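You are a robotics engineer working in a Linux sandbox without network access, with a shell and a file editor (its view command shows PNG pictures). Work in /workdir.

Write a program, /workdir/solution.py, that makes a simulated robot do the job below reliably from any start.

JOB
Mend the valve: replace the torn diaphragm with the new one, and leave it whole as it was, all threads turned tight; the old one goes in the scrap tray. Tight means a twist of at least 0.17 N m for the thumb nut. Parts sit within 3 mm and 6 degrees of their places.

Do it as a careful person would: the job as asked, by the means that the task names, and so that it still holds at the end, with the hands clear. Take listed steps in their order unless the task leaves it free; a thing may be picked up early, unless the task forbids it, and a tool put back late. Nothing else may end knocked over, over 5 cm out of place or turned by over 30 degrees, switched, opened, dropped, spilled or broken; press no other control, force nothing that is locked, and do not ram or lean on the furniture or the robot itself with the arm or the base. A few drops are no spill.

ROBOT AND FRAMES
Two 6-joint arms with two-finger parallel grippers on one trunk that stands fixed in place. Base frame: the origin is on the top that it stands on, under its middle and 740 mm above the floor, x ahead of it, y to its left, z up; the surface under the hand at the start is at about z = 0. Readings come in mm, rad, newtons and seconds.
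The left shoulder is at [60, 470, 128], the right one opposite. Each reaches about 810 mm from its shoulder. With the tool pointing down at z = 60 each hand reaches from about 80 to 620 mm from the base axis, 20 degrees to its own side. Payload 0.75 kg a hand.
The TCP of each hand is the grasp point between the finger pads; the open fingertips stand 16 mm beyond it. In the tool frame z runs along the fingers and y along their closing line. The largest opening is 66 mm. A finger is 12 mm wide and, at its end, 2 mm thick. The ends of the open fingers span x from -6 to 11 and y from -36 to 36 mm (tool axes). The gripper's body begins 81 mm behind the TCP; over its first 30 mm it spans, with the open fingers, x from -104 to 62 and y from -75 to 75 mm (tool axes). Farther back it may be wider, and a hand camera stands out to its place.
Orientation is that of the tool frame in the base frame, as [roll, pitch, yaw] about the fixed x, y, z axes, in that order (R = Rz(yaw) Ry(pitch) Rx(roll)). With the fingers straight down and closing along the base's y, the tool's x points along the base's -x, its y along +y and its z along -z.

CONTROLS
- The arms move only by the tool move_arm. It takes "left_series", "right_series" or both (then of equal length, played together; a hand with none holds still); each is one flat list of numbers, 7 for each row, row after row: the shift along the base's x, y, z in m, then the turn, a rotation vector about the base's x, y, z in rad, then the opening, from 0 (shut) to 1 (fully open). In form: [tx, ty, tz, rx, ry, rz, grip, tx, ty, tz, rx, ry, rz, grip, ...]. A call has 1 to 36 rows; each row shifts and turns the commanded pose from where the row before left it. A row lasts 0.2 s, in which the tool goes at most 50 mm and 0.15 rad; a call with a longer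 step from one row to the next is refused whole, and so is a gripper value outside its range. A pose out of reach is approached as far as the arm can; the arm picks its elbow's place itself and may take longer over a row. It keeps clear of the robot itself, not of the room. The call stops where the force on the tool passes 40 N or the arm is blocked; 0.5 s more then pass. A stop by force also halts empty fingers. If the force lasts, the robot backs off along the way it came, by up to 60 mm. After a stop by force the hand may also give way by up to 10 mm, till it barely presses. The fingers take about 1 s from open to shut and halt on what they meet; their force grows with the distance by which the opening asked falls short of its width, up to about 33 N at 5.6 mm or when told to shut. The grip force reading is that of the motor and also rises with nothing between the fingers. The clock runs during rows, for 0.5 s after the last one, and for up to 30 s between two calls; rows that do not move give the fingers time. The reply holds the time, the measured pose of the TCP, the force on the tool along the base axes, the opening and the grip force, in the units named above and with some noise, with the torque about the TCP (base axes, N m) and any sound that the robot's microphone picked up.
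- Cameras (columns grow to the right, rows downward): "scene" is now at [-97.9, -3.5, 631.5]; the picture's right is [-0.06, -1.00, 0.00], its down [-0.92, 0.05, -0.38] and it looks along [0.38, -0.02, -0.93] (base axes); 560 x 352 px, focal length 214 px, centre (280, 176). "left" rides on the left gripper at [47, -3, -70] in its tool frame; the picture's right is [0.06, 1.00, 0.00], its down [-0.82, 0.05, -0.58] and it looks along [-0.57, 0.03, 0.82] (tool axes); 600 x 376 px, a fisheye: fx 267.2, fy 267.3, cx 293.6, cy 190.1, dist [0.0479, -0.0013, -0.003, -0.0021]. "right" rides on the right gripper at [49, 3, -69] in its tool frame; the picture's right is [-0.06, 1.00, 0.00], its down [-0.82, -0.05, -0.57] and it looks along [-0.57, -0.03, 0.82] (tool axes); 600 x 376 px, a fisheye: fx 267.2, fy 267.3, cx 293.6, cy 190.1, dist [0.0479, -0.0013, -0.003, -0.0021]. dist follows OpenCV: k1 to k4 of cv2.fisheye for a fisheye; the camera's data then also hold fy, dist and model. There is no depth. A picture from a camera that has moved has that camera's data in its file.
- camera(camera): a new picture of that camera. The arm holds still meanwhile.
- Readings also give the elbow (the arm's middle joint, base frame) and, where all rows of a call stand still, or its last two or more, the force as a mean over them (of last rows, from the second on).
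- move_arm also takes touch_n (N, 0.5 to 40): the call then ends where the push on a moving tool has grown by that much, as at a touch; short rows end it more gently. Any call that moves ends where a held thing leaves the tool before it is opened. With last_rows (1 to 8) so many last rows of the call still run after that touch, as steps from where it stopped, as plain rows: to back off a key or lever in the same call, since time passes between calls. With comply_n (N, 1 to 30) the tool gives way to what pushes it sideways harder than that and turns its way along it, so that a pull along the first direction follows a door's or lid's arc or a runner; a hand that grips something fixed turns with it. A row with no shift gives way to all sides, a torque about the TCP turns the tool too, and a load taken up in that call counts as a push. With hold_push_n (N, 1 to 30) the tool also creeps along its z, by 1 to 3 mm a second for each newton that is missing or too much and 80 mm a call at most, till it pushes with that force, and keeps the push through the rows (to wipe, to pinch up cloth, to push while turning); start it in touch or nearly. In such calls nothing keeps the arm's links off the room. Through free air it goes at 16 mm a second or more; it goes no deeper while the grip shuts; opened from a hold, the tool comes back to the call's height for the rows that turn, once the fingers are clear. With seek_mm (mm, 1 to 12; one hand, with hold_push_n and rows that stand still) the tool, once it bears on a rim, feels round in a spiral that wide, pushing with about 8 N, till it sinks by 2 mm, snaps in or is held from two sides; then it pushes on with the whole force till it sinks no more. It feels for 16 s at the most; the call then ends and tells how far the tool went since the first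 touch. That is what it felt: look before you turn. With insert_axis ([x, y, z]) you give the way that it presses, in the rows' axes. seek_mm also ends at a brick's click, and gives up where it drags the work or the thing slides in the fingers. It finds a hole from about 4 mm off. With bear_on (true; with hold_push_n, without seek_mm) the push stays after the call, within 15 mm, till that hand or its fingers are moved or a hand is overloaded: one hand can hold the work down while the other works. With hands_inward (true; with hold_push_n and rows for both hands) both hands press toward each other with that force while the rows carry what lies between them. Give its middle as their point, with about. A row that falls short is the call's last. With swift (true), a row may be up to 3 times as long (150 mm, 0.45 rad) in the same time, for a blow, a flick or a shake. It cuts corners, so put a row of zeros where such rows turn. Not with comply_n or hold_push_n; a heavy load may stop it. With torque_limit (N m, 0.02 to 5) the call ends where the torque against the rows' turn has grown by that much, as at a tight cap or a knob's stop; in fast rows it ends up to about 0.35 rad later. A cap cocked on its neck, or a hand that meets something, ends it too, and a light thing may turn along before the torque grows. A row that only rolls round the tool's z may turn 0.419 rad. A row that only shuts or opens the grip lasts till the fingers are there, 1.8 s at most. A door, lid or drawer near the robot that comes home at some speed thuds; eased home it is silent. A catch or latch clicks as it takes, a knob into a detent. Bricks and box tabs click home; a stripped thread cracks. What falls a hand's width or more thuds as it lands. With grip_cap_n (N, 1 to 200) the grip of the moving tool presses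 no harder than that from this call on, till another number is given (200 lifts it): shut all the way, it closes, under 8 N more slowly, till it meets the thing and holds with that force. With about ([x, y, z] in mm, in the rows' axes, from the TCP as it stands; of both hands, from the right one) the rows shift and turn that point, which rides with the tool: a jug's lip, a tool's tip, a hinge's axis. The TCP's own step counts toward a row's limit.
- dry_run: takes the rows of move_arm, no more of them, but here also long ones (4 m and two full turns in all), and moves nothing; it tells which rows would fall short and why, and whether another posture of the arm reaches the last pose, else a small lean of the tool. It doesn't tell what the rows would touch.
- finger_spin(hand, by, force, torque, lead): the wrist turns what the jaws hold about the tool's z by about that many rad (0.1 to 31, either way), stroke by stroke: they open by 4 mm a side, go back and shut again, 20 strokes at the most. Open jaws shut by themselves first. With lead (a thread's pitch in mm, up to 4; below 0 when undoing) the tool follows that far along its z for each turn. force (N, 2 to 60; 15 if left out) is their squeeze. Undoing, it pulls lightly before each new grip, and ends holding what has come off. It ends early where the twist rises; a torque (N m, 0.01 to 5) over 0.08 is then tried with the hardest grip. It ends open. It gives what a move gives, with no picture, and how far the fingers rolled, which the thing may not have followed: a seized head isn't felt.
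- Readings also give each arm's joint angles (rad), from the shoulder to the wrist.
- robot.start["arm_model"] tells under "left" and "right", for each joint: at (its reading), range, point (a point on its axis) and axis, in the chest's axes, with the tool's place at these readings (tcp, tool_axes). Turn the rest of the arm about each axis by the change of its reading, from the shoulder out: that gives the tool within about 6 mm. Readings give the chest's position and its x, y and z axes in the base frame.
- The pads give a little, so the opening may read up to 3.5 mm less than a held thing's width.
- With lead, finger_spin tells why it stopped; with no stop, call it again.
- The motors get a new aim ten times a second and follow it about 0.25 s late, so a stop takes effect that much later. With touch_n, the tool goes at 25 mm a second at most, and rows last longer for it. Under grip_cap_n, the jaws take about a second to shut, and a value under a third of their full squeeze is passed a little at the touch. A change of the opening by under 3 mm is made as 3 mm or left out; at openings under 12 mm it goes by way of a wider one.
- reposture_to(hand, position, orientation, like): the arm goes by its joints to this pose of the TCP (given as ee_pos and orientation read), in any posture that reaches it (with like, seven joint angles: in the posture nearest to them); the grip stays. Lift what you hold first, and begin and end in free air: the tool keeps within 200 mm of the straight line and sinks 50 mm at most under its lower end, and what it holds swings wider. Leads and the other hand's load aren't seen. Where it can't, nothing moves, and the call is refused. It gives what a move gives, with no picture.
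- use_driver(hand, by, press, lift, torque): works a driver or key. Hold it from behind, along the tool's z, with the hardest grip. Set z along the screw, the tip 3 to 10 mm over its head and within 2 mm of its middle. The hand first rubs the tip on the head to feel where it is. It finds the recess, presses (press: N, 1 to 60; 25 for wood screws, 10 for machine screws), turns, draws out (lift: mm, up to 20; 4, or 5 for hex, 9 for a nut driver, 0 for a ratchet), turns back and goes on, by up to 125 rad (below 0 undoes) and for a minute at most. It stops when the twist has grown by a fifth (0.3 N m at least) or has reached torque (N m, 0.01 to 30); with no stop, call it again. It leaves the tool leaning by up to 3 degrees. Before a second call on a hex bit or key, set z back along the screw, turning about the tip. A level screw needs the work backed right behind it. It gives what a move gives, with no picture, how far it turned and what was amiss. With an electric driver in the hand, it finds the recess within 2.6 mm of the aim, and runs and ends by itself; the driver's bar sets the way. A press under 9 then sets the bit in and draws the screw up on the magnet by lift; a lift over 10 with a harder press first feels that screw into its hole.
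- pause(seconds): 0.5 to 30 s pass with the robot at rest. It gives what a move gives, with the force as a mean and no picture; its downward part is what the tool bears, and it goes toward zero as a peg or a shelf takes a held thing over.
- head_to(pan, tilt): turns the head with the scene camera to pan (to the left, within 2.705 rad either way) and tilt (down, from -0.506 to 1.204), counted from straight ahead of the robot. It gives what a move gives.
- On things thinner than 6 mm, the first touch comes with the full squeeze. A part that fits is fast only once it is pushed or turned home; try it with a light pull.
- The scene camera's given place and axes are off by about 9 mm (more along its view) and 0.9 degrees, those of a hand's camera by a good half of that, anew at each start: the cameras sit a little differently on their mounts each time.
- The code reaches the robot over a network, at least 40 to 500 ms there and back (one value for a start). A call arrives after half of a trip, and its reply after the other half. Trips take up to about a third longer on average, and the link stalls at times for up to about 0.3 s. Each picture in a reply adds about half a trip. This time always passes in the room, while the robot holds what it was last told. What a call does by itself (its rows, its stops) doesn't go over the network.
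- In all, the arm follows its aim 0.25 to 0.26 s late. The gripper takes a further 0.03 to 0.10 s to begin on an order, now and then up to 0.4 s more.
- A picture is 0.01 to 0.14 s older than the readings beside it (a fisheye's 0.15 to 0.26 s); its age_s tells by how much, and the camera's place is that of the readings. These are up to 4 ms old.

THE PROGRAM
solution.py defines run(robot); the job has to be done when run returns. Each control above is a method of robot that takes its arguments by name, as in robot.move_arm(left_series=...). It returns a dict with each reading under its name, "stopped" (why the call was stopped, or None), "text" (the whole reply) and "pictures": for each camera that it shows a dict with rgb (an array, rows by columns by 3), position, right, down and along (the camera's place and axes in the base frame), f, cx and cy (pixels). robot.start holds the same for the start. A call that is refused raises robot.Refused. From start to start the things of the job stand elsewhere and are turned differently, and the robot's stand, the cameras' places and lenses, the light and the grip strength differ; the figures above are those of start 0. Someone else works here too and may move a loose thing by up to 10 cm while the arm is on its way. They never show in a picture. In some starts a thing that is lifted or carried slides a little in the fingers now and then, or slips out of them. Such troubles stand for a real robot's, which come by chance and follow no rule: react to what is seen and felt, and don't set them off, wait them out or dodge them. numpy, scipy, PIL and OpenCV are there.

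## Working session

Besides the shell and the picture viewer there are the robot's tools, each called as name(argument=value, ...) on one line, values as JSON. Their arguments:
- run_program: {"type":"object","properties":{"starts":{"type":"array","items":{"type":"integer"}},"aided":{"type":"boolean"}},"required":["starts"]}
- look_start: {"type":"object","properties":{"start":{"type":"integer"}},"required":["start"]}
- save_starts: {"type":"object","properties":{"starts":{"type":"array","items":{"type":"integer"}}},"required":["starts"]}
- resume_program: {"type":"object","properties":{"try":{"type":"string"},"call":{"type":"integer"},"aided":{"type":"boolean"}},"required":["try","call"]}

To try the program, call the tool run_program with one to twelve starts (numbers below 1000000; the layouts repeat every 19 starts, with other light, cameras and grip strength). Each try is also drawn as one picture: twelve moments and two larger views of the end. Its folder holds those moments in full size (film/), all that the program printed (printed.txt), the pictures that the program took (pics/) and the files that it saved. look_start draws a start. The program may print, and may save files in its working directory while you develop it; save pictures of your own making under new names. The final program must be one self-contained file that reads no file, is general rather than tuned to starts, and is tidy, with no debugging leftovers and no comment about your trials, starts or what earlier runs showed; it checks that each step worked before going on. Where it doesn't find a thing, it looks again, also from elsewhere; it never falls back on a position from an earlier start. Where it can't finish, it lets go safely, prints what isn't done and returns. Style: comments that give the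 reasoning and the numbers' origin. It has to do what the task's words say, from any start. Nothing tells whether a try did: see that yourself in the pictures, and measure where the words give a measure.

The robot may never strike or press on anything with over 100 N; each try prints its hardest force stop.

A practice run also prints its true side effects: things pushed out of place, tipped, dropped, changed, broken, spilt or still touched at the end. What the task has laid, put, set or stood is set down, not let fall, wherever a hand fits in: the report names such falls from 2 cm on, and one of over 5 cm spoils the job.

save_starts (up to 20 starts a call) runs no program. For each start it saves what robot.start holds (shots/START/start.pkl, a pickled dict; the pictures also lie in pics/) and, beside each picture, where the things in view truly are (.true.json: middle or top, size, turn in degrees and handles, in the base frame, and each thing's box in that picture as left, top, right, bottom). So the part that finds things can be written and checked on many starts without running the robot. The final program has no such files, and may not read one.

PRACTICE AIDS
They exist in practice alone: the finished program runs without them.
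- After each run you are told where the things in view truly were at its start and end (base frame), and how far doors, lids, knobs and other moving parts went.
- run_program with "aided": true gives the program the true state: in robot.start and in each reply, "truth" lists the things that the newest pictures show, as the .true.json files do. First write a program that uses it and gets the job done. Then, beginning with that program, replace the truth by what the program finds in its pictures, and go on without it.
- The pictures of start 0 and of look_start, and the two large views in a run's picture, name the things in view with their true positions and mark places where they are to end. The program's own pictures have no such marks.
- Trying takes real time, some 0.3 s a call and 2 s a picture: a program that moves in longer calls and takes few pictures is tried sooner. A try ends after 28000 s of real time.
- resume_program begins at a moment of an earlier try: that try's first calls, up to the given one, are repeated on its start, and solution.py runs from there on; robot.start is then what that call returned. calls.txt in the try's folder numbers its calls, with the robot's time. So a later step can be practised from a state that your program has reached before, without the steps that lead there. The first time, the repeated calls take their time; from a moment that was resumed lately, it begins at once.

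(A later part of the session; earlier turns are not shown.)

```bash
sed -n 930,1430p /workdir/solution.py
```

```text
OVERSIZE = 1.5  # two solids together are about this much larger than life
PINCH = np.array([3.3, 0, 13.5])  # the pads meet at their ends; this is the middle of that patch in the tool frame
PAD_GIVE = 1.35  # the opening reads this much less than what is held
PLAY = 12.0  # the fingers open by this much more than what they go around
ROOMY = 3000  # a tool pose costs less than this if nothing but the top under the part is within some 10 mm
BERTH = 25.0  # the room that a travelling hand leaves to the robot's fixed parts
SKIM = 35.0  # at this height it passes over any of the small parts, should one have been moved into its way
ROUND = np.arange(0, 360, 15) * DEG
COMPASS = np.c_[np.cos(ROUND), np.sin(ROUND), 0 * ROUND][::3]
CELL = 5
GRID = np.stack(np.meshgrid(np.arange(-180, 640, CELL), np.arange(-600, 600, CELL), 0), -1)[:, :, 0]  # within reach


class Thing:
    def __init__(self, shape, place, landmark=False):
        self.shape, self.place, self.seat = shape, place, place
        self.landmark = landmark  # it is part of the valve now, and so helps to tell where the valve is
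        self.lost = False

    @property
    def seated(self):
        return not self.lost and norm((self.place - self.seat)[:3, 3]) < 9

    @property
    def grip(self):
        """The height and width at which it is taken."""
        if issubclass(self.shape, NewDiaphragm) and tilt_of(self.place) > 100 * DEG:  # only its rim is on offer
            return self.shape.middle, 57.3
        if self.shape is Nut and tilt_of(self.place) > 100 * DEG:  # leaning fingertips need 6 mm under the grip
            return Nut.height / 2, Nut.width
        return self.shape.grip_height, self.shape.width

    def widths_in(self, hold):
        """The least and the most that it may measure between the pads; taken askew, it turns as they shut."""
        if abs(hold[1, 2]) < 0.2:
            return self.grip[1], self.grip[1]
        return min(self.shape.width, self.shape.height), np.hypot(self.shape.width, self.shape.height)

    def opening_for(self, hold):
        return min(self.widths_in(hold)[1] + PLAY, WIDEST)

    def fits_hand(self, hold):
        """Whether the open hand gets into this hold without meeting another part of the thing."""
        hand = [(np.eye(4), solid) for solid in HAND + finger_solids(round(self.opening_for(hold)))]
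        return gaps_between(hand, [(hold, solid) for solid in self.shape.solids]).min() > -OVERSIZE

    def lose(self):
        self.place, self.lost, self.landmark = upright(*self.place[:2, 3], 0, yaw_of(self.place)), True, False

    def found_at(self, place):
        """Note its place, with no tilt if it about stands, and if it is round, with its y axis level."""
        if self.shape is Spring and tilt_of(place) > 100 * DEG:  # its ends are alike
            place = upturned(Spring, place)
        if tilt_of(place) < 4 * DEG:
            place = upright(*place[:3, 3], yaw_of(place))
        if self.shape.period or tilt_of(place) < 4 * DEG:
            place = same_way(place, self.place, self.shape.period)
        else:
            place = pose(place[:3, 3]) @ tipped(np.arctan2(place[1, 2], place[0, 2]), tilt_of(place))
        self.place, self.lost = place, False


def in_fingers(grip_height, lean=0.0):
    """Where a part is in the tool frame when it is gripped with the fingers at this angle to its axis."""
    return inv(pointing_down((0, 0, grip_height), 0, lean) @ pose(-PINCH))


def leaning(thing, leans):
    """For each of these angles, the two holds that have the fingers at it."""
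    return [[in_fingers(thing.grip[0], angle) for angle in {lean, -lean}] for lean in leans]


def askew(thing, leans):
    """For each of these leans of the hand, the holds that take a small part by its middle, any way round."""
    middle = apply(thing.place, (0, 0, thing.shape.height / 2))
    return [[inv(pointing_down(middle, yaw, lean) @ pose(-PINCH)) @ thing.place for yaw in ROUND] for lean in leans]


def upturned(shape, place):
    return place @ pose((0, 0, shape.height), (0, np.pi, 0))


def same_way(place, like, period):
    """The place, turned about its own axis by whole periods till it is nearest to another."""
    other = inv(place) @ like
    turn = np.arctan2(other[1, 0] - other[0, 1], other[0, 0] + other[1, 1]) if period else yaw_of(other)
    return place @ upright(0, 0, 0, turn - wrap(turn, period) if period else turn)


class Bench:
    """What stands where, and how to see it and get to it. The valve as first seen fixes the frame."""

    def __init__(self, robot):
        self.robot = robot
        self.arms = [Arm(robot, "left"), Arm(robot, "right")]
        self.things = []
        self.stand = self.add(Stand, np.eye(4))
        self.body = None
        self.leaflet = self.add(Leaflet, np.eye(4))
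        self.leaflet.lose()
        self.leaflet_share = 0.45  # of its best sighting so far; other straight borders get up to 0.4
        self.head_error = 0.0  # by how much the scene camera's given place is too high
        self.bare = np.zeros(GRID.shape[:2], np.uint8)  # where the bench's top has been seen
        self.working = None  # the arm that is away from its rest
        self.misses = []  # the tool poses that have been tried in vain since the last good grip

    def add(self, shape, place, landmark=False):
        self.things.append(Thing(shape, place, landmark))
        return self.things[-1]

    def nearest_arm(self, point):
        return min(self.arms, key=lambda arm: norm(arm.shoulder - point))

    # Getting about

    def obstacles(self, ignored=()):
        """The solids of the bench's top and of the things on it, each with its place."""
        return [(np.eye(4), TOP)] + [(thing.place, solid) for thing in self.things for solid in thing.shape.solids
                                     if thing not in ignored and not thing.lost]

    @staticmethod
    def gaps(arm, tool, opening, obstacles, with_load=True):
        """The gaps around the hand, its load and the forearm at this pose."""
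        own = [(tool, solid) for solid in HAND + finger_solids(round(opening))]
        if arm.load and with_load:
            own += [(tool @ arm.hold, solid) for solid in arm.load.shape.solids]
        return np.r_[gaps_between(own, obstacles), gaps_between([(arm.forearm(tool), FOREARM)], obstacles)]

    def best_tool(self, arm, thing, place, hold, turns=ROUND, rise=55, spare=0):
        """Of the tool poses that hold the thing at this place, turned any of these ways, the roomiest.

        Gives its cost too, which is infinite if none will do.
        """
        best, least, obstacles = None, np.inf, self.obstacles([thing])
        sunk = max(-corners_of(thing.shape, place)[:, 2].min(), 0)  # the bench is as far off as what lies on it
        for turn in turns:
            tool = place @ upright(0, 0, 0, turn) @ inv(hold)
            cost = 20 * abs(arm.heading(tool) - arm.bearing(tool[:3, 3])) + 3000 * abs(tool[2, 1])  # level jaws
            for miss in self.misses:  # what has failed is likely to fail again within some 40 mm and 30 degrees
                cost += 2 * ROOMY * np.exp(-(norm(between(miss, tool) / (40, 40, 40, 0.5, 0.5, 0.5)) ** 2))
            if cost < least and arm.reaches(tool, spare) and arm.reaches(raised(tool, rise), spare):
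                gaps = self.gaps(arm, raised(tool, sunk), thing.opening_for(hold), obstacles, with_load=False)
                cost += (np.maximum(25 - gaps, 0) ** 2).sum() + 20 * (np.maximum(6 - gaps, 0) ** 2).sum()
                if gaps.min() > -OVERSIZE and cost < least:
                    best, least = tool, cost
        return best, least

    def berth(self, arm, tool):
        """The gap to the robot's own fixed parts."""
        stand = [(self.stand.place, solid) for solid in Stand.solids]
        return self.gaps(arm, tool, max(arm.opening, arm.width), stand).min()

    def is_clear(self, arm, start, end):
        """Whether the straight way keeps 12 mm from things, and from the robot its berth or what its ends do."""
        path, obstacles = arm.path(start, end, 20), self.obstacles([self.stand, arm.load])
        if any(self.gaps(arm, tool, max(arm.opening, arm.width), obstacles).min() < 12 for tool in path):
            return False
        berths = [self.berth(arm, tool) for tool in path]
        return min(berths) > min(berths[0] - 5, berths[-1] - 5, BERTH)

    def crossing(self, arm, start, end):
        """The two poses at the lowest height at which the hand and its load get from one to the other, if any."""
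        lowest = min(max(start[2, 3], end[2, 3]), 220)  # higher up, the wrist may not bend far enough
        if norm((end - start)[:2, 3]) > 30:
            lowest = max(lowest, SKIM + (arm.hold[2, 3] if arm.load else TIPS))
        for height in np.arange(lowest, 360, 10):
            ends = [arm.within_reach(at_height(tool, max(height, tool[2, 3]))) for tool in (start, end)]
            if self.is_clear(arm, *ends):
                climbs = [[self.berth(arm, tool) for tool in arm.path(foot, top, 30)]
                          for foot, top in zip((start, end), ends)]
                return ends if all(min(berths) > min(berths[0] - 5, -2) for berths in climbs) else None
        return None

    def route(self, arm, target):
        """Up, across and down.

        A load rises or sinks beside the higher end, so that it has little to fall. Near the mast,
        the hand has to move aside before it can turn or rise.
        """
        def peril(poses):
            return sum(norm(between(a, b) * (1, 1, 1, 150, 150, 150)) * (a + b)[2, 3] ** 2
                       for a, b in zip(poses, poses[1:]))

        def is_free(tool):
            return arm.reaches(tool) and self.berth(arm, tool) > BERTH

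        def consider(*stops):
            crossings = [self.crossing(arm, a, b) for a, b in zip(stops, stops[1:])]
            if all(crossings):
                stops = [*itertools.chain(*crossings), target]
                (barred if arm.is_barred(stops) else routes).append([here, *stops])

        here, routes, barred = arm.tool, [], []
        low, high = sorted((here, target), key=lambda tool: tool[2, 3])
        consider(here, target)
        if arm.load and (high - low)[2, 3] > 40:
            for aside, out in itertools.product((55, 85, 115), COMPASS):
                top = pose((aside + arm.load.shape.radius) * out) @ high
                foot = at_height(top, max(low[2, 3], SKIM + arm.hold[2, 3]))
                if (all(peril([low, foot, top, high]) < peril(route) for route in routes)
                        and is_free(top) and is_free(foot) and self.is_clear(arm, foot, top)):
                    consider(here, foot, target)
        soaring = all(max(tool[2, 3] for tool in route) > max(high[2, 3], 150) + 60 for route in routes)
        for out in COMPASS if soaring else ():
            asides = [pose(120 * out) @ tool for tool in (here, target)]
            for stops in (asides[:1], asides[1:], asides):
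                if all(map(is_free, stops)):
                    consider(here, *stops, target)
        if not routes + barred:
            raise NoWay("there is no clear way for the hand")
        return min(routes or barred, key=peril)  # a barred one may fall short by a few mm only

    def follow(self, arm, stops):
        target, strayed = stops[-1], False
        if stops[-2][2, 3] > target[2, 3] + 30:  # where the reach has drawn the hand in, the end is still upright
            stops.insert(-1, arm.within_reach(raised(target, 20)))
        for stop in stops:
            if strayed and not self.is_clear(arm, arm.tool, stop):
                break
            way = between(arm.tool, stop)
            if (abs(way) > 6 * FINE).any():
                arm.go(stop, 30 if norm(way[:2]) > abs(way[2]) else 15)
            strayed = arm.fell_short and norm((arm.tool - stop)[:3, 3]) > 25
        if strayed:
            raise NoWay(f"the {arm.side} arm cannot go that way")

    def travel(self, arm, target):
        if self.working not in (None, arm):
            self.rest(self.working)
        self.working = arm
        arm.recall(arm.posture(target))
        try:
            self.follow(arm, self.route(arm, target)[1:])
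        except NoWay:
            self.misses.append(target)
            raise

    def rest(self, arm):
        self.travel(arm, pointing_down((arm.shoulder[0] + 220, arm.shoulder[1], 330), 0))
        self.working = None

    def free_spots(self, thing, footprint, near):
        """Points on the bare bench where a held thing could wait: first those with room all round, near ones first."""
        def cells(points, size=CELL):
            return cv2.convexHull((points[:, :2] / size).round().astype(np.int32))

        def on_bench(mask):
            return cv2.remap(mask.astype(np.uint8), view.pixels(GRID).astype(np.float32), None, cv2.INTER_NEAREST)

        # The arm and its load hide some of the bench, so what was bare before still is, unless a part shows there.
        view = self.overview()
        parts = (np.max(view.classes[:WOOD], axis=0) > 0.5).astype(np.uint8)
        load = cv2.fillConvexPoly(0 * parts, cells(view.pixels(corners_of(thing.shape, thing.place)), 1), 1)
        self.bare |= on_bench(view.bare)
        bare = self.bare & on_bench(parts <= cv2.dilate(load, np.ones((13, 13), np.uint8)))
        bare[[0, -1]], bare[:, [0, -1]] = 0, 0
        for other in self.things:
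            for solid in other.shape.solids if other is not thing else ():
                cv2.fillConvexPoly(bare, cells(apply(other.place, solid.corners) - GRID[0, 0]), 0)
        half = int(abs(footprint[:, :2]).max() / CELL) + 1
        stamp = cv2.fillConvexPoly(np.zeros((2 * half + 1, 2 * half + 1), np.uint8), cells(footprint) + half, 1)
        room = CELL * cv2.distanceTransform(cv2.erode(bare, stamp), cv2.DIST_L2, 5)[::4, ::4]
        for least, most in ((38, np.inf), (22, 38), (10, 22)):
            yield from sorted(GRID[::4, ::4][(least < room) & (room <= most)], key=lambda p: norm(p - near))[:80]

    # Looking

    def overview(self, pan=0.0, tilt=1.1):
        """A picture from the head. Each one renews the leaflet's place, as the arms have to keep clear of it."""
        self.robot.head_to(pan=pan, tilt=tilt)
        view = View(self.robot.camera(camera="scene")["pictures"]["scene"])
        view.pose = raised(view.pose, -self.head_error)
        for place, share in leaflet_sightings(view)[:1]:
            if share > min(self.leaflet_share, 0.85):
                self.leaflet.place, self.leaflet.lost = upright(*place[:2, 3], 0, yaw_of(place)), False
                self.leaflet_share = share
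        return view

    def overviews(self):
        """Pictures from the head, with the arms out of the way: straight ahead first, then from elsewhere."""
        if self.working:
            self.rest(self.working)
        yield self.overview()
        for pan, tilt in ((0.6, 1.0), (-0.6, 1.0), (0, 0.8), (0, 1.2)):
            yield self.overview(pan, tilt)

    def views_from(self, arm, tools):
        """Hand camera pictures from those of these poses that the hand can get to."""
        for tool in tools:
            try:
                self.travel(arm, tool)
            except NoWay:
                continue
            yield self.look(arm)

    def views_over(self, arm, point, distance=200):
        """Hand camera pictures of a point from three sides."""
        for yaw in arm.bearing(point) + np.array([-55, 0, 55]) * DEG:
            # The fingers leave free what lies within 35 degrees of straight under the camera.
            back = 0.38 * distance - 20
            tool = pointing_down(point + (-back * np.cos(yaw), -back * np.sin(yaw), distance), yaw)
            for tool in [arm.within_reach(raised(tool, by)) for by in range(0, 250, 10)]:
                if (norm((tool[:3, 3] - arm.shoulder)[:2]) > 150 and self.berth(arm, tool) > 15
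                        and self.is_clear(arm, tool, tool)):
                    yield from self.views_from(arm, [tool])
                    break

    def views_around(self, thing, point):
        """Close, slanting pictures of a point from up to three sides where nothing is in between."""
        arm, chosen = self.nearest_arm(point), []
        arm.opening, point = WIDEST, point + (0, 0, thing.shape.middle)
        for leans, farther, turn in itertools.product(((15,), (35, 0), (-30,)), (1, 1.4, 1.9), ROUND[::2]):
            for lean in leans:
                # The ray 25 degrees off the fingers' direction passes clear of their tips.
                ray = farther * (130 + 1.2 * thing.shape.radius) * np.array([-0.42, 0, 0.91])
                tool = pointing_down(point, arm.bearing(point) + turn, lean * DEG) @ pose(-arm.mount[:3, 3] - ray)
                eye = apply(tool, arm.mount[:3, 3])
                side = (eye - point) / norm(ray)
                if (len(chosen) < 3 and all(norm(side - other) > 0.55 for other, _ in chosen) and arm.reaches(tool)
                        and self.first_met(eye, point[None])[0][0] > 0.93 and self.berth(arm, tool) > 15
                        and self.is_clear(arm, tool, raised(tool, 60))):
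                    chosen.append((side, tool))
        return self.views_from(arm, sorted((tool for _, tool in chosen), key=arm.heading))

    def first_met(self, eye, points, swollen=None):
        """How far (0 to 1) each line from the eye to a point gets, and the shape that it ends on.

        The swollen shape counts as larger by the 1.5 % of its distance to which its place in a picture is known.
        """
        ways, shapes = [np.ones(len(points))], [None]
        for thing in self.things:
            back = inv(thing.place)
            margin = 0.015 * norm(apply(back, eye)) * (thing.shape is swollen)
            for solid in () if thing.lost else thing.shape.solids:
                ways.append(solid.entry(apply(back, eye), apply(back, points), margin))
                shapes.append(thing.shape)
        return np.min(ways, 0), [shapes[index] for index in np.argmin(ways, 0)]

    def veil(self, view, sought):
        """Tell the view what may stand in front of the sought things."""
        back = inv(view.pose)
        view.hiding = view.fingers + [(back @ thing.place, solid) for thing in self.things
                                      if thing not in sought and not thing.lost for solid in thing.shape.solids]
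        return view

    def look(self, arm):
        """A hand camera picture. If it shows enough of the valve, the arm learns from it where it is."""
        landmarks = [thing for thing in self.things if thing.landmark]
        view, here = self.veil(arm.look(), landmarks), self.body.place
        valve = Assembly([(thing.shape, inv(here) @ thing.place) for thing in landmarks])
        count = len(visible_outline(view, valve, here))
        if count > 85 and norm(view.pose[:3, 3] - here[:3, 3]) < 380:
            spread = np.array([2, 2, 2, 0.01, 0.01, 0.01]) * (1 if len(arm.fixes) > 2 else 3)
            place, share = best_first(fit([view], valve, guess, spread)
                                      for guess in (here, search(view, valve, here, 12)))[0]
            if share > 0.55:
                arm.learn(here @ inv(place) @ arm.tool)
                view.pose = arm.tool @ arm.mount
        if arm.load:
            self.check_hold(arm, view)
        return view

    def check_hold(self, arm, view):
        """Measure how the load sits in the fingers: they centre it sideways, but it may slide or pivot."""
        outside, view.pose, view.hiding = view.pose, arm.mount, view.fingers
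        shape, spread = arm.load.shape, (3, 1, 3, 0.02, 0.04, 0.02)
        if issubclass(shape, NewDiaphragm):  # all of it looks as squashed as the part between the pads
            shape = Assembly([(shape, np.diag([1, min((arm.width + PAD_GIVE) / arm.load.grip[1], 1), 1, 1]))])
        hold, share = fit([view], shape, arm.hold, spread)
        if share < 0.6:
            pivots = [0] if shape is Spring else np.arange(-0.6, 0.7, 0.2)  # a coil's vague outline fits at any
            guesses = [pose(PINCH + (x, 0, z), (0, pivot, 0)) @ pose(-PINCH) @ arm.hold
                       for x in (-5, 0, 5) for z in (-5, 0, 5, 10) for pivot in pivots]
            fits = [fit([view], shape, guess, spread) for guess in guesses]
            hold, share = best_first([(hold, share + 0.25)] + fits)[0]
        if share >= 0.6:
            arm.hold = hold
        view.pose, arm.load.place = outside, arm.tool @ arm.hold

    def measure(self, view, thing, least_share=0.5):
        """Renew a thing's place from a picture, if it still lies about where and how it did."""
        shape = thing.shape
        # What it is seated in does not hide it, though the solids, which have no recesses, would.
        self.veil(view, [thing] + [other for other in self.things if other.landmark and thing.seated])
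        yaws = np.arange(-12, 13, 4) * DEG if shape.period else (0.0,)
        spread = (6, 6, 0.5 if shape is Spring else 2, 0.02, 0.02, 0.1)  # a coil's size tells its distance badly
        place, share = best_first(fit([view], shape, guess, spread)
                                  for guess in (thing.place, search(view, shape, thing.place, 20, yaws)))[0]
        found = share > least_share and abs((place - thing.place)[2, 3]) < 8
        if found:
            thing.found_at(place)
        return found

    def spot(self, view, thing):
        """Look anywhere in a picture for a thing that stands on the bench and has no like."""
        place = best_of(sightings(self.veil(view, [thing]), thing.shape, 8), 0.7)
        if place is not None:
            thing.found_at(at_height(place, 0))
        return place is not None

    # Searching for a part that has been dropped or moved

    def patches(self, view, thing):
        """Where patches of a thing's colour and size show, and how likely each is to be it (up to 1)."""
        shape, eye, found = thing.shape, view.pose[:3, 3], []
        view.hiding, mask = view.fingers, view.classes[shape.colour] > 0.5
        points = view.on_level(np.argwhere(mask)[:, ::-1], 0)
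        ways, met = self.first_met(eye, points, shape)
        points = eye + ways[:, None] * (points - eye)
        behind = np.zeros((*mask.shape, 3))
        behind[mask] = points
        # The leaflet's drawings, the other nuts and the solenoid's band have the parts' colours too.
        highest = np.array([{Leaflet: 5, shape: -np.inf}.get(other, 105) for other in met])
        mask[mask] = (points[:, 2] < highest) & view.clear(apply(inv(view.pose), points))
        rows, columns = np.indices(mask.shape)
        for blob in blobs(mask, 8)[:40]:
            point, (column, row) = np.median(behind[blob[:, 1], blob[:, 0]], axis=0), blob.mean(0)
            radii = np.hypot(columns - column, rows - row) * norm(point - eye) / view.focal[0] / shape.radius
            away = norm(point - thing.place[:3, 3])
            if away < 500:
                likeness = mask[radii < 0.9].mean() - mask[abs(radii - 1.75) < 0.25].mean()
                # The pipes' ribbed unions look like the spring, and nothing stays lying on them.
                on_pipe = Body.pipes.gap(apply(inv(self.body.place), [point])) < 3
                if likeness > 0.3:
                    found.append((point, likeness - away / 500 - 0.4 * on_pipe))
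        return best_first(found)

    def may_lie(self, thing, place):
        """Whether a thing there would be in its seat, or would rest on something without being in it."""
        if norm((place - thing.seat)[:3, 3]) < 25 and tilt_of(place) < 45 * DEG:
            return True
        solids = [(place, solid) for solid in thing.shape.solids]
        return abs(gaps_between(solids, self.obstacles([thing, self.stand])).min()) < 5.5

    def ways_to_lie(self, thing, views, point):
        """Each way in which the thing may lie near a point, and how well that fits the pictures."""
        shape = thing.shape
        seen = [(view, patch) for view in views for patch, _ in self.patches(view, thing)
                if norm(view.pixels(patch) - view.pixels(point)) < 80]
        seen = seen[:6] or [(view, point) for view in views]
        for view in views:
            self.veil(view, [thing])
        # Lying flat is the rule, so leaning on something has to fit distinctly better.
        for tilt, give, doubt in [(tilt * DEG, 0.002, 0) for tilt in shape.rests] + [(tilt, 0.3, 0.15)
                                                                                     for tilt in ROUND[1:12:2]]:
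            spread, fits = (8, 8, 2 + 20 * give, give, give, 0.3), []
            for (view, patch), yaw in itertools.product(seen, ROUND[::2]):
                guess, ray = tipped(yaw, tilt) @ pose((0, 0, -shape.middle)), view.pose[:3, 3] - patch
                guess = pose(patch - ray / ray[2] * corners_of(shape, guess)[:, 2].min()) @ guess
                fits.append(fit([view], shape, guess, spread, (12, 8, 5, 3)))
            for guess, _ in best_first(fits)[:8]:
                place = fit(views, shape, guess, spread)[0]
                if self.may_lie(thing, place):
                    # The arm's pose is good to a few mm only, so in the end each picture judges by itself.
                    shares = [max(fit([view], shape, near, (2, 2, 2, 0.01, 0.01, 0.02))[1]
                                  for near in (place, search(view, shape, place, 8))) for view in views]
                    yield place, (np.mean(shares) + np.median(shares)) / 2 - doubt

    def examine(self, thing, point):
        """Look closely at a point; if the thing is there, note how it lies."""
        views = list(self.views_around(thing, point))
        for other in self.things:  # its neighbours may have been knocked, and the fingers have to pass between
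            loose = not (other.lost or other.seated or other in (thing, self.stand, self.leaflet))
            if loose and norm(other.place[:3, 3] - point) < other.shape.radius + thing.shape.radius + 40:
                any(self.measure(view, other, 0.75) for view in views)
        fits = best_first(self.ways_to_lie(thing, views, point))
        place = best_of(fits, 0.55)
        if place is not None:
            thing.found_at(place)
        return place is not None

    def search_views(self, last):
        """Sets of pictures: with a hand from over a place, from the head, and with a hand from all round."""
        def from_over(point):
            arm = self.nearest_arm(point)
            arm.opening = WIDEST
            return self.views_over(arm, point)

        yield from_over(last)
        yield self.overviews()
        for out in SIDES:
            yield from_over(last + 130 * out)

    def find(self, thing):
        """Look for a lost part; after each set of pictures, examine the likeliest patches so far."""
        patches, examined = [], []
        for views in self.search_views(thing.place[:3, 3]):
            patches = best_first(patches + [patch for view in views for patch in self.patches(view, thing)])
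            for least in (-np.inf, 0.3, 0.5):
                point = best_of([new for new in patches if all(norm(new[0] - old) > 25 for old in examined)], least)
                if point is None:
                    break
                if self.examine(thing, point):
                    return
                examined.append(point)
        raise Trouble(f"the {thing.shape.name} is nowhere to be seen")
# ---------------------------------------------------------------- handling

IN_PLACE = 3.0  # mm, as the job asks
```

```bash
sed -n 1430,1974p /workdir/solution.py
```

```text
class Handler(Bench):
    """Taking parts, putting them by, and putting them into their seats."""

    @property
    def arm(self):
        """The arm that works on the valve."""
        return self.nearest_arm(self.body.place[:3, 3])

    def carrier(self, thing, places, arms, choices):
        """The arm and the hold, from the first choice of holds that has room, for a thing at all these places."""
        plans = [(np.inf, None, None)]
        for holds in choices:
            for arm, hold in itertools.product(arms, filter(thing.fits_hand, holds)):
                # 12 mm of reach to spare, as no grip is quite as planned.
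                costs = [self.best_tool(arm, thing, place, hold, spare=12)[1] for place in places]
                plans.append((np.mean(costs) + 300 * (arm is not self.arm), arm, hold))
            cost, arm, hold = min(plans, key=lambda plan: plan[0])
            if cost < ROOMY:
                break
        return (arm, hold) if cost < np.inf else None

    def reach_for(self, arm, thing, hold):
        """Bring the open fingers over a thing and look again; give the pose that grips it."""
        arm.opening = thing.opening_for(hold)
        for _ in range(3):
            expected = thing.place
            tool, _ = self.best_tool(arm, thing, expected, hold)
            if tool is None:
                break
            self.misses.append(tool)  # until it has proved good
            pinch = apply(tool, PINCH)
            self.travel(arm, backed(tool, corners_of(thing.shape, expected)[:, 2].max() + 18 - pinch[2]))
            view = self.look(arm)
            if not (thing.seated or self.measure(view, thing)):
                break
            middle = (0, 0, apply(inv(expected), pinch)[2])
            if norm(apply(thing.place - expected, middle)) < 8:
                return pose(apply(thing.place - expected, middle)) @ tool
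            self.misses.pop()
        thing.lose()
        raise Trouble(f"the {thing.shape.name} is not where it was")

    def close_on(self, arm, thing, tool):
        """Go down around a thing and shut the fingers on it."""
        arm.settle(backed(tool, (arm.tool - tool)[2, 3]), 3 * FINE)
        arm.go(raised(tool, 1), 8)
        arm.settle(tool, 1.5 * FINE)
        hold = inv(arm.tool) @ (thing.place if thing.shape.period else same_way(thing.place, arm.tool, 0))
        hold = pose((0, -apply(inv(arm.tool) @ tool, PINCH)[1], 0)) @ hold  # the fingers centre it
        width = arm.grip(0)
        least, most = thing.widths_in(hold)
        if not 0.65 * least < width < most + 3:  # rubber gives by a quarter
            thing.lose()
            raise Trouble(f"the fingers did not get hold of the {thing.shape.name}")
        arm.load, arm.hold, thing.landmark, self.misses = thing, hold, False, []

    def let_go(self, arm):
        """Open the fingers and rise clear of what they held."""
        top, away = arm.tool[2, 3], backed
        if arm.load:
            # A hand that still pushes would drop as the fingers open. Each mm takes off 2 to 3 N.
            arm.play([UP * np.clip(arm.read("wrist_force")[2], 0, 21) / 3])
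            top, away, arm.load = corners_of(arm.load.shape, arm.load.place)[:, 2].max(), raised, None
        arm.grip(arm.opening or min(arm.width + PLAY, WIDEST))
        arm.go(arm.within_reach(away(arm.tool, top + 25 - apply(arm.tool, PINCH)[2])), 10)

    def take(self, thing, arm, hold):
        self.close_on(arm, thing, self.reach_for(arm, thing, hold))
        arm.go((raised if thing.seated else backed)(arm.tool, 35), 5)  # a stray part may lie under something
        self.look(arm)

    def park(self, arm):
        """Set the load down on the bench, as nearly upright as the hand's lean allows."""
        thing = arm.load
        lean = np.pi - tilt_of(arm.hold)
        near = 0.5 * thing.place[:3, 3] + 0.35 * self.body.place[:3, 3] + 0.15 * self.arm.shoulder
        # The bonnet keeps its heading, so that the wrist can bring it back the same way round.
        yaw, turns = yaw_of(thing.place), (0.0,) if thing.shape.period and lean < 10 * DEG else ROUND
        footprint = np.vstack([corners_of(thing.shape, upright(0, 0, 0, yaw + turn)) for turn in turns])
        for spot in self.free_spots(thing, footprint, near):
            # It has to be fetched from there again, even if it comes to stand 20 mm aside.
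            if all(self.arm.reaches(pointing_down(over, self.arm.bearing(spot)))
                   for over in spot + 20 * COMPASS + (0, 0, 100)):
                tool, cost = self.best_tool(arm, thing, upright(*spot, yaw), self.footing(arm), turns, 80)
                if cost < ROOMY:
                    break
        else:
            raise Trouble(f"there is no room for the {thing.shape.name} on the bench")
        spot = tool @ self.footing(arm)
        self.travel(arm, raised(tool, 20))
        self.look(arm)
        self.set_down(arm, spot)
        thing.found_at(upright(*thing.place[:2, 3], 0, yaw_of(thing.place)))
        if lean > MOST_LEAN + 20 * DEG or not self.measure(self.look(arm), thing):
            thing.lose()

    @staticmethod
    def footing(arm):
        """The level frame under the load's lowest point as it will be set down, in the tool frame."""
        lean = np.arctan2(-arm.hold[0, 2], abs(arm.hold[1, 2]) - arm.hold[2, 2])  # the more askew, the less use
        tool = pointing_down((0, 0, 0), 0, np.clip(lean, -MOST_LEAN, MOST_LEAN))
        place = tool @ arm.hold
        return inv(tool) @ upright(*place[:2, 3], corners_of(arm.load.shape, place)[:, 2].min(), yaw_of(place))

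    def set_down(self, arm, spot):
        arm.settle(raised(spot, 8) @ inv(self.footing(arm)), 3 * FINE)
        height = (arm.tool @ self.footing(arm) - spot)[2, 3]
        # The load may have slid up between the fingers, so go on till it bears or they would.
        arm.lower(height - 4, max(apply(arm.tool, PINCH)[2] - spot[2, 3], height + 7))
        self.let_go(arm)

    def rearrange(self, thing):
        """Move a part that lies badly, with whichever hand can. Each time rights it by twice the hand's lean."""
        least = max(tilt_of(thing.place) - MOST_LEAN, 0)
        choices = leaning(thing, least + np.arange(0, 85, 7) * DEG)
        if thing.shape in (Nut, Spring):  # what has rolled against something leaves no room for a finger there
            choices += askew(thing, np.array([0, 20, 40, -30]) * DEG)
        plan = self.carrier(thing, [thing.place], self.arms, choices)
        if not plan:
            raise Trouble(f"neither hand can get at the {thing.shape.name}")
        self.take(thing, *plan)
        self.park(plan[0])

    def holds(self, thing):
        return self.working is not None and self.working.load is thing

    def make_ready(self, thing, destination=None):
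        """Get a part to stand where it can be taken, wherever and however it lies; give the arm and the hold.

        Given a destination, either arm may do, leaning as far as it must to reach both ends.
        """
        for _ in range(6):
            if thing.lost:
                self.find(thing)
            if destination is None:
                plan = self.carrier(thing, [thing.place], [self.arm], leaning(thing, [0.0]))
            else:
                choices = leaning(thing, np.arange(0, MOST_LEAN, 8 * DEG))
                plan = self.carrier(thing, [thing.place, destination], self.arms, choices)
            if plan:
                return plan
            self.rearrange(thing)
        raise Trouble(f"the {thing.shape.name} does not come to stand upright")

    def fetch(self, thing, destination=None):
        """Get a part into a hand; give that arm."""
        if not self.holds(thing):
            self.take(thing, *self.make_ready(thing, destination))
        return self.working

    def carrying(self, arm, place, turns=ROUND):
        """The tool pose that has the load at a place."""
        tool, _ = self.best_tool(arm, arm.load, place, arm.hold, turns, 35)
        if tool is None:
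            name = arm.load.shape.name
            self.park(arm)
            raise Trouble(f"the hand could not bring the {name} to its place as it held it")
        return tool

    def mate(self, arm, seat, depth, turns=ROUND, aside=(0, 0)):
        """Lower the load onto its seat, which it enters depth mm higher up and so far aside, and let go."""
        thing = arm.load
        tool = self.carrying(arm, seat, turns)
        seat = tool @ arm.hold
        mouth = pose((*aside, depth)) @ seat

        def height():
            return thing.place[2, 3] - seat[2, 3]

        def check_aim():
            if norm((thing.place - seat)[:2, 3]) > 5.5:
                raise Trouble(f"the {thing.shape.name} is beside its place")

        # From a little farther on, the camera sees the load and its seat apart.
        self.travel(arm, arm.within_reach(raised(tool @ pose((-15, 0, 0)), depth + 20)))
        self.look(arm)
        arm.go(raised(mouth, 8) @ inv(arm.hold), 10)
        arm.settle(raised(mouth, 3) @ inv(arm.hold), tries=6)
        arm.settle(raised(mouth, 3) @ inv(arm.hold), 2.5 * FINE)
        arm.lower(height() - depth - 2, height() - depth + 4)
        if height() > depth - 3:  # the fits have only about 1 mm of play, so it may bear on the rim
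            arm.play([STILL] * 2, hold_push_n=5, seek_mm=4, insert_axis=[0, 0, -1])
        elif depth > 10:
            arm.go(raised(seat, 5) @ inv(arm.hold), 3)
        check_aim()
        arm.lower(height() - 2, height() + 2)
        if height() > 2.5:
            self.look(arm)  # it may have slid up between the fingers instead
        check_aim()
        if height() > 2.5:
            raise Trouble(f"the {thing.shape.name} did not go into its place")
        self.let_go(arm)
        thing.place = seat
        if not self.measure(self.look(arm), thing) or norm((thing.place - seat)[:2, 3]) > IN_PLACE:
            thing.lose()
            raise Trouble(f"the {thing.shape.name} did not stay in its place")


# --------------------------------------------------------------------- job

RECESS = 6.0  # its depth, which is the diaphragm's thickness
THREAD = 6.0  # a nut rises by this much, 1 mm a turn, and then rests loose on the stud's plain end
NEARLY_OFF = NUT_SEAT + THREAD - 1.2  # pictures give a nut's height to 1 mm
STROKE = 44 * DEG  # to either side; farther round, a finger would meet the solenoid
TIGHT = 0.17  # N m, as the job asks
TWIST_MARGIN = 0.08  # a reading of the twist scatters by 0.02 N m, and friction may grow with the load
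NUDGE = 3 * DEG  # once a nut bears, each degree takes about 0.015 N m more


class Job(Handler):
    def __init__(self, robot):
        super().__init__(robot)
        self.idle_twists = []  # as read while a nut runs free: the wrist's own friction

    def survey(self):
        """Get the arms out of the picture and find the valve, the leaflet, the tray and the new diaphragm."""
        for arm in self.arms:
            arm.go(arm.within_reach(at_height(arm.tool, 340)))  # well over the leaflet, which is 265 mm high
            self.rest(arm)
        for view in self.overviews():
            place = best_of(sightings(view, Valve(), NUT_SEAT, (20, 20, 15, 0.01, 0.01, 0.1)), 0.55)
            if place is not None:
                break
        else:
            raise Trouble("the valve is nowhere to be seen")
        self.head_error = place[2, 3]
        place = upright(*place[:2, 3], 0, yaw_of(place))
        self.body = self.add(Body, place, True)
        self.bonnet = self.add(Bonnet, raised(place, BODY_TOP), True)
        self.nuts = [self.add(Nut, place @ upright(x, y, NUT_SEAT), True) for x, y in STUDS]
        self.spring = self.add(Spring, raised(place, BODY_TOP))
        self.torn = self.add(TornDiaphragm, raised(place, BODY_TOP - RECESS))
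        self.new, self.tray = self.add(NewDiaphragm, self.torn.seat), self.add(Tray, place)
        for thing in (self.new, self.tray):
            thing.lose()
        for view in self.overviews():
            unseen = [thing for thing in (self.new, self.tray) if thing.lost and not self.spot(view, thing)]
            if self.leaflet_share > 0.75 and not unseen:
                break
        for arm in sorted(self.arms, key=lambda arm: arm is self.arm):
            self.calibrate(arm)
        # The robot keeps clear of its own parts by its readings, so these count as lying where the readings put them.
        shifts = [(tool - arm.chain(joints)[0])[:2, 3] for arm in self.arms for joints, tool in arm.fixes]
        self.stand.place = upright(*np.mean(shifts, 0))

    def calibrate(self, arm):
        """Find how the hand camera sits, from the fingers, and then the arm's errors, from the valve."""
        best = 0.0
        for yaw in np.array([-70, 70, 0]) * DEG * np.sign(arm.shoulder[1]):
            self.travel(arm, pointing_down((arm.shoulder[0] + 220, arm.shoulder[1], 200), yaw, -0.3))
            shots = [(width, arm.look()) for width in map(arm.grip, (20, 50))]
            mount, share = mount_from_fingers(shots, arm.given_mount)
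            if share > best:
                arm.mount, best = mount, share
            if best > 0.9:
                break
        here = self.body.place
        arm.opening = WIDEST
        for view in self.views_over(arm, here[:3, 3]):
            if not arm.fixes:
                view.hiding = view.fingers
                place = best_of(sightings(view, Valve(), NUT_SEAT, (10, 10, 10, 0.06, 0.06, 0.06)), 0.55)
                if place is not None:
                    arm.learn(here @ inv(same_way(place, here, Bonnet.period)) @ arm.tool)
        if not arm.fixes:
            raise Trouble(f"the {arm.side} hand's camera does not show the valve")

    # Turning the nuts

    def heading(self, nut):
        """The hand's heading in mid stroke, and how far it can turn to either side of that."""
        inward = self.body.place[:3, 3] - nut.seat[:3, 3]
        middle = np.arctan2(inward[1], inward[0])
        roll = self.arm.roll_sense * wrap(self.arm.posture(pointing_down(nut.seat[:3, 3], middle))[5])
        least, most = max(-STROKE, -MOST_ROLL - roll), min(STROKE, MOST_ROLL - roll)
        return middle + (most + least) / 2, (most - least) / 2

    def on_nut(self, nut, turn=0.0):
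        """The tool pose on a nut; its axis is set so that the nut is amid the pads in mid stroke."""
        middle = upright(*nut.place[:3, 3], self.heading(nut)[0]) @ inv(in_fingers(Nut.grip_height))
        return middle @ pose(turn=(0, 0, -turn))

    def straddle(self, nut):
        """Bring the open fingers down around a nut, in mid stroke, where they have the most room."""
        arm = self.arm
        arm.opening, nut.landmark = Nut.width + 16, False
        self.travel(arm, raised(self.on_nut(nut), 25))
        self.gauge(nut)
        arm.settle(raised(self.on_nut(nut), 16), 3 * FINE)
        arm.go(raised(self.on_nut(nut), 1), 8)
        arm.opening = Nut.width + 8

    def gauge(self, nut):
        """Look where a nut on its stud is; give its height over its seat, which is good to 1 mm."""
        view = self.veil(self.look(self.arm), [nut, self.body])
        place, share = best_first(fit([view], Nut, raised(nut.place, by), (1.5, 1.5, 1.5, 0.003, 0.003, 0.003))
                                  for by in (0, -3, 3))[0]
        if share < 0.35:
            nut.lose()
            raise Trouble("a nut is not on its stud")
        nut.place = pose(place[:3, 3])
        return place[2, 3] - NUT_SEAT

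    def clasp(self, nut, turn):
        """Get the open fingers to the beginning of a stroke; they shut with the next move."""
        arm, tool, tolerance = self.arm, self.on_nut(nut, turn), FINE * (1.8, 1.8, 1, 2, 2, 2)
        if (abs(between(arm.tool, tool)) > 2 * tolerance).any():
            arm.settle(tool, tolerance)
        if norm(between(arm.tool, tool)[:3]) > 4:
            raise Trouble("the fingers do not get around a nut")
        arm.opening = 0

    def twist(self, nut):
        """The torque about the gripped nut's axis against a clockwise turn, with the wrist's friction in it."""
        arm = self.arm
        if abs(arm.width - Nut.width) > 4 or norm(between(arm.tool, self.on_nut(nut))[:3]) > 8:
            raise Trouble("the fingers came off a nut")
        return (arm.read("wrist_torque") + np.cross((arm.tool - nut.place)[:3, 3] / 1000, arm.read("wrist_force")))[2]

    def stroke(self, nut, way, step=0.41, **options):
        """Grip the nut and turn it anticlockwise (way 1) or clockwise (-1); give how far, and whether it jammed."""
        arm, reach = self.arm, way * self.heading(nut)[1]
        self.clasp(nut, -reach)
        start = yaw_of(arm.tool)
        stopped = arm.roll(2 * reach, step, **options)
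        turned, twist = wrap(yaw_of(arm.tool) - start), self.twist(nut)
        if way < 0 and not stopped:
            self.idle_twists.append(twist)
        nut.place = at_height(nut.place, np.clip(nut.place[2, 3] + turned / (2 * np.pi), NUT_SEAT, NUT_SEAT + THREAD))
        return turned if stopped or arm.fell_short else 2 * reach, stopped

    def back_stroke(self, turned):
        self.arm.opening = Nut.width + 8
        self.arm.roll(-turned)

    def strokes(self, nut):
        """Count off the strokes for the whole thread and four turns more, with a look before every eighth."""
        for done in range(int(np.pi * (THREAD + 4) / self.heading(nut)[1])):
            if done % 8 == 0:
                self.arm.play([STILL])
                self.gauge(nut)
            yield done

    def comes_off(self, nut):
        """Pull lightly at the gripped nut, and lift it off its stud if it is free."""
        arm, rows = self.arm, 0
        hold = inv(arm.tool) @ same_way(nut.place, arm.tool, 0)
        for more in (4, 2, 2):  # a thread holds the hand back by 2 N for each mm
            arm.play([2 * UP] * more + [STILL])
            rows += more
            if arm.read("wrist_force")[2] < -12:
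                arm.play([-rows * UP] * 2)
                return False
        arm.load, arm.hold = nut, pose((0, -hold[1, 3], 0)) @ hold
        arm.play([3 * UP] * 3 + [STILL])
        self.look(arm)
        return True

    def unscrew(self, nut):
        """Turn a nut off its stud. Gripped anew, a loose one jams, so each of the last strokes ends with a pull."""
        self.straddle(nut)
        for done in self.strokes(nut):
            if done == 0 and nut.place[2, 3] > NEARLY_OFF:
                self.clasp(nut, 0)
                self.arm.grip(0)
                if self.comes_off(nut):
                    return
                self.back_stroke(0)
            turned, _ = self.stroke(nut, 1)
            if nut.place[2, 3] > NEARLY_OFF and self.comes_off(nut):
                return
            self.back_stroke(turned)
        raise Trouble("a nut does not come off")

    # The steps. Each can be begun again from wherever a mishap has left its part.

    def remove(self, thing):
        if thing.shape is Nut and thing.seated and not self.holds(thing):
            self.unscrew(thing)
        if thing.seated or self.holds(thing):
            self.park(self.fetch(thing))
        else:
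            self.rearrange(thing)
        self.make_ready(thing)

    def find_tray(self, arm):
        last = self.tray.place[:3, 3]
        views = itertools.chain([self.overview()], self.views_over(arm, last, 150), self.overviews())
        if not any(self.spot(view, self.tray) for view in views):
            raise Trouble("the scrap tray is nowhere to be seen")
        return raised(self.tray.place, Tray.floor)

    def scrap(self, torn):
        arm = self.fetch(torn, self.find_tray(self.working or self.arm))
        tool = self.carrying(arm, raised(self.tray.place, Tray.floor))
        # From here the near wall shows between the load and the picture's edge; the side walls alone would not do.
        self.travel(arm, arm.within_reach(tool @ pose((25, 0, -85))))
        if not self.measure(self.look(arm), self.tray):
            raise Trouble("the scrap tray is not where it was")
        spot = upright(*raised(self.tray.place, Tray.floor)[:3, 3], yaw_of(tool @ self.footing(arm)))
        self.travel(arm, raised(spot, 35) @ inv(self.footing(arm)))
        self.set_down(arm, spot)
        torn.found_at(upright(*torn.place[:2, 3], Tray.floor))
        if not self.in_tray(self.look(arm), torn):
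            torn.lose()
            raise Trouble("the torn diaphragm is not in the tray")

    def in_tray(self, view, torn):
        return self.measure(view, torn) and abs(inv(self.tray.place) @ torn.place)[:2, 3].max() < 28

    def check_scrap(self, torn):
        """Loose things may have been moved meanwhile, so look once more."""
        arm = self.nearest_arm(self.tray.place[:3, 3])
        views = () if self.holds(torn) else self.views_over(arm, self.tray.place[:3, 3], 120)
        if not any(self.spot(view, self.tray) and self.in_tray(view, torn) for view in views):
            self.scrap(torn)

    def fit_diaphragm(self, new):
        if not self.holds(new) and tilt_of(new.place) == 0:
            self.spot(self.overview(), new)
        self.mate(self.fetch(new, new.seat), new.seat, RECESS)
        new.landmark = True

    def fit_spring(self, spring):
        stem = (self.new.place - self.new.seat)[:2, 3]  # the diaphragm has 1 mm of play in its recess
        self.mate(self.fetch(spring), spring.seat, NewDiaphragm.height - RECESS, aside=stem)

    def fit_bonnet(self, bonnet):
        self.mate(self.fetch(bonnet), bonnet.seat, STUD_TOP - BODY_TOP, (0.0,))
        bonnet.landmark = True

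    def fit_nut(self, nut):
        """Set a nut on its stud and run it down till it bears."""
        arm, seat, jams = self.arm, raised(nut.seat, THREAD), 0
        if arm.load or not nut.seated:
            self.fetch(nut)
            self.mate(arm, seat, STUD_TOP - seat[2, 3], [self.heading(nut)[0] - yaw_of(seat @ inv(arm.hold))])
        self.straddle(nut)
        for _ in self.strokes(nut):
            # A stop takes effect 0.25 s late, so the last turn is a slow one.
            step, limit = (0.08, 0.12) if nut.place[2, 3] < NUT_SEAT + 1.3 else (0.41, 0.25)
            turned, jammed = self.stroke(nut, -1, step, torque_limit=limit)
            self.back_stroke(turned)
            jams += bool(jammed)
            if jammed and (self.gauge(nut) < 1.5 or jams > 3):
                break
        self.leave(nut)

    def tighten(self, nut):
        """Turn a nut on in small steps till it has twice taken the twist.

        The pads slide on the knurl at about 0.2 N m, but bite at least once in every 45 degrees.
        """
        arm, reach, twists = self.arm, self.heading(nut)[1], [0.0, 0.0]
        steps = int(2 * reach / NUDGE)
        if arm.load or not nut.seated:
            self.fit_nut(nut)
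        self.straddle(nut)
        for done in range(12 * steps):
            if done % steps == 0:
                arm.grip(Nut.width + 8)
                self.gauge(nut)
                self.clasp(nut, reach)
            arm.roll(-NUDGE)
            twists = sorted(twists + [self.twist(nut) - np.median(self.idle_twists)])[-2:]
            if twists[0] > TIGHT + TWIST_MARGIN:
                break
        self.leave(nut)
        if twists[0] < TIGHT:
            raise Trouble("a nut does not get tight")

    def leave(self, nut):
        """Let go of a nut and see that it is down; one that is not has to come off again and be looked at."""
        self.let_go(self.arm)
        if not -3.5 < self.gauge(nut) < 2:  # upside down, its head would be 5 mm too low
            self.remove(nut)
            nut.lose()
            raise Trouble("a nut did not run down its thread")
        nut.place, nut.landmark = nut.seat, True

    def steps(self):
        def each_nut(words, step):
            return [(f"{words} nut {number}", step, nut) for number, nut in enumerate(self.nuts, 1)]

        return [*each_nut("take off", self.remove),
                ("lift off the bonnet", self.remove, self.bonnet),
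                ("take out the spring", self.remove, self.spring),
                ("put the torn diaphragm in the scrap tray", self.scrap, self.torn),
                ("put in the new diaphragm", self.fit_diaphragm, self.new),
                ("put back the spring", self.fit_spring, self.spring),
                ("put back the bonnet", self.fit_bonnet, self.bonnet),
                *each_nut("screw on", self.fit_nut),
                *each_nut("tighten", self.tighten),
                ("see that the torn diaphragm is still in the tray", self.check_scrap, self.torn)]

    def persist(self, step, thing):
        """Do a step; after a mishap, get the hand clear and begin it again."""
        for tries_left in reversed(range(10)):
            try:
                if thing.lost:
                    self.find(thing)
                return step(thing)
            except Trouble as trouble:
                if not tries_left:
                    raise
                print(f"Trying again: {trouble}.")
                if not isinstance(trouble, NoWay):
                    self.back_off()

    def back_off(self):
        arm = self.working
        with contextlib.suppress(Trouble):
            if arm and arm.load:
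                arm.go(arm.within_reach(raised(arm.tool, 25)), 5)
            elif arm:
                self.let_go(arm)

    def withdraw(self):
        """Put down whatever is still held, and take the hand away."""
        arm = self.working
        if arm and arm.load:
            with contextlib.suppress(Trouble):
                self.park(arm)
        if arm:
            with contextlib.suppress(Trouble):
                if arm.load:
                    arm.lower(0, arm.tool[2, 3])
                if arm.opening == 0:
                    self.let_go(arm)
                self.rest(arm)


def run(robot):
    job, undone = Job(robot), ["all of the job"]
    try:
        job.survey()
        undone = [words for words, _, _ in job.steps()]
        for _, step, thing in job.steps():
            job.persist(step, thing)
            undone.pop(0)
        print("The valve is mended.")
    except Trouble as trouble:
        print(f"Giving up: {trouble}. Not done: {', '.join(undone)}.")
    job.withdraw()
```

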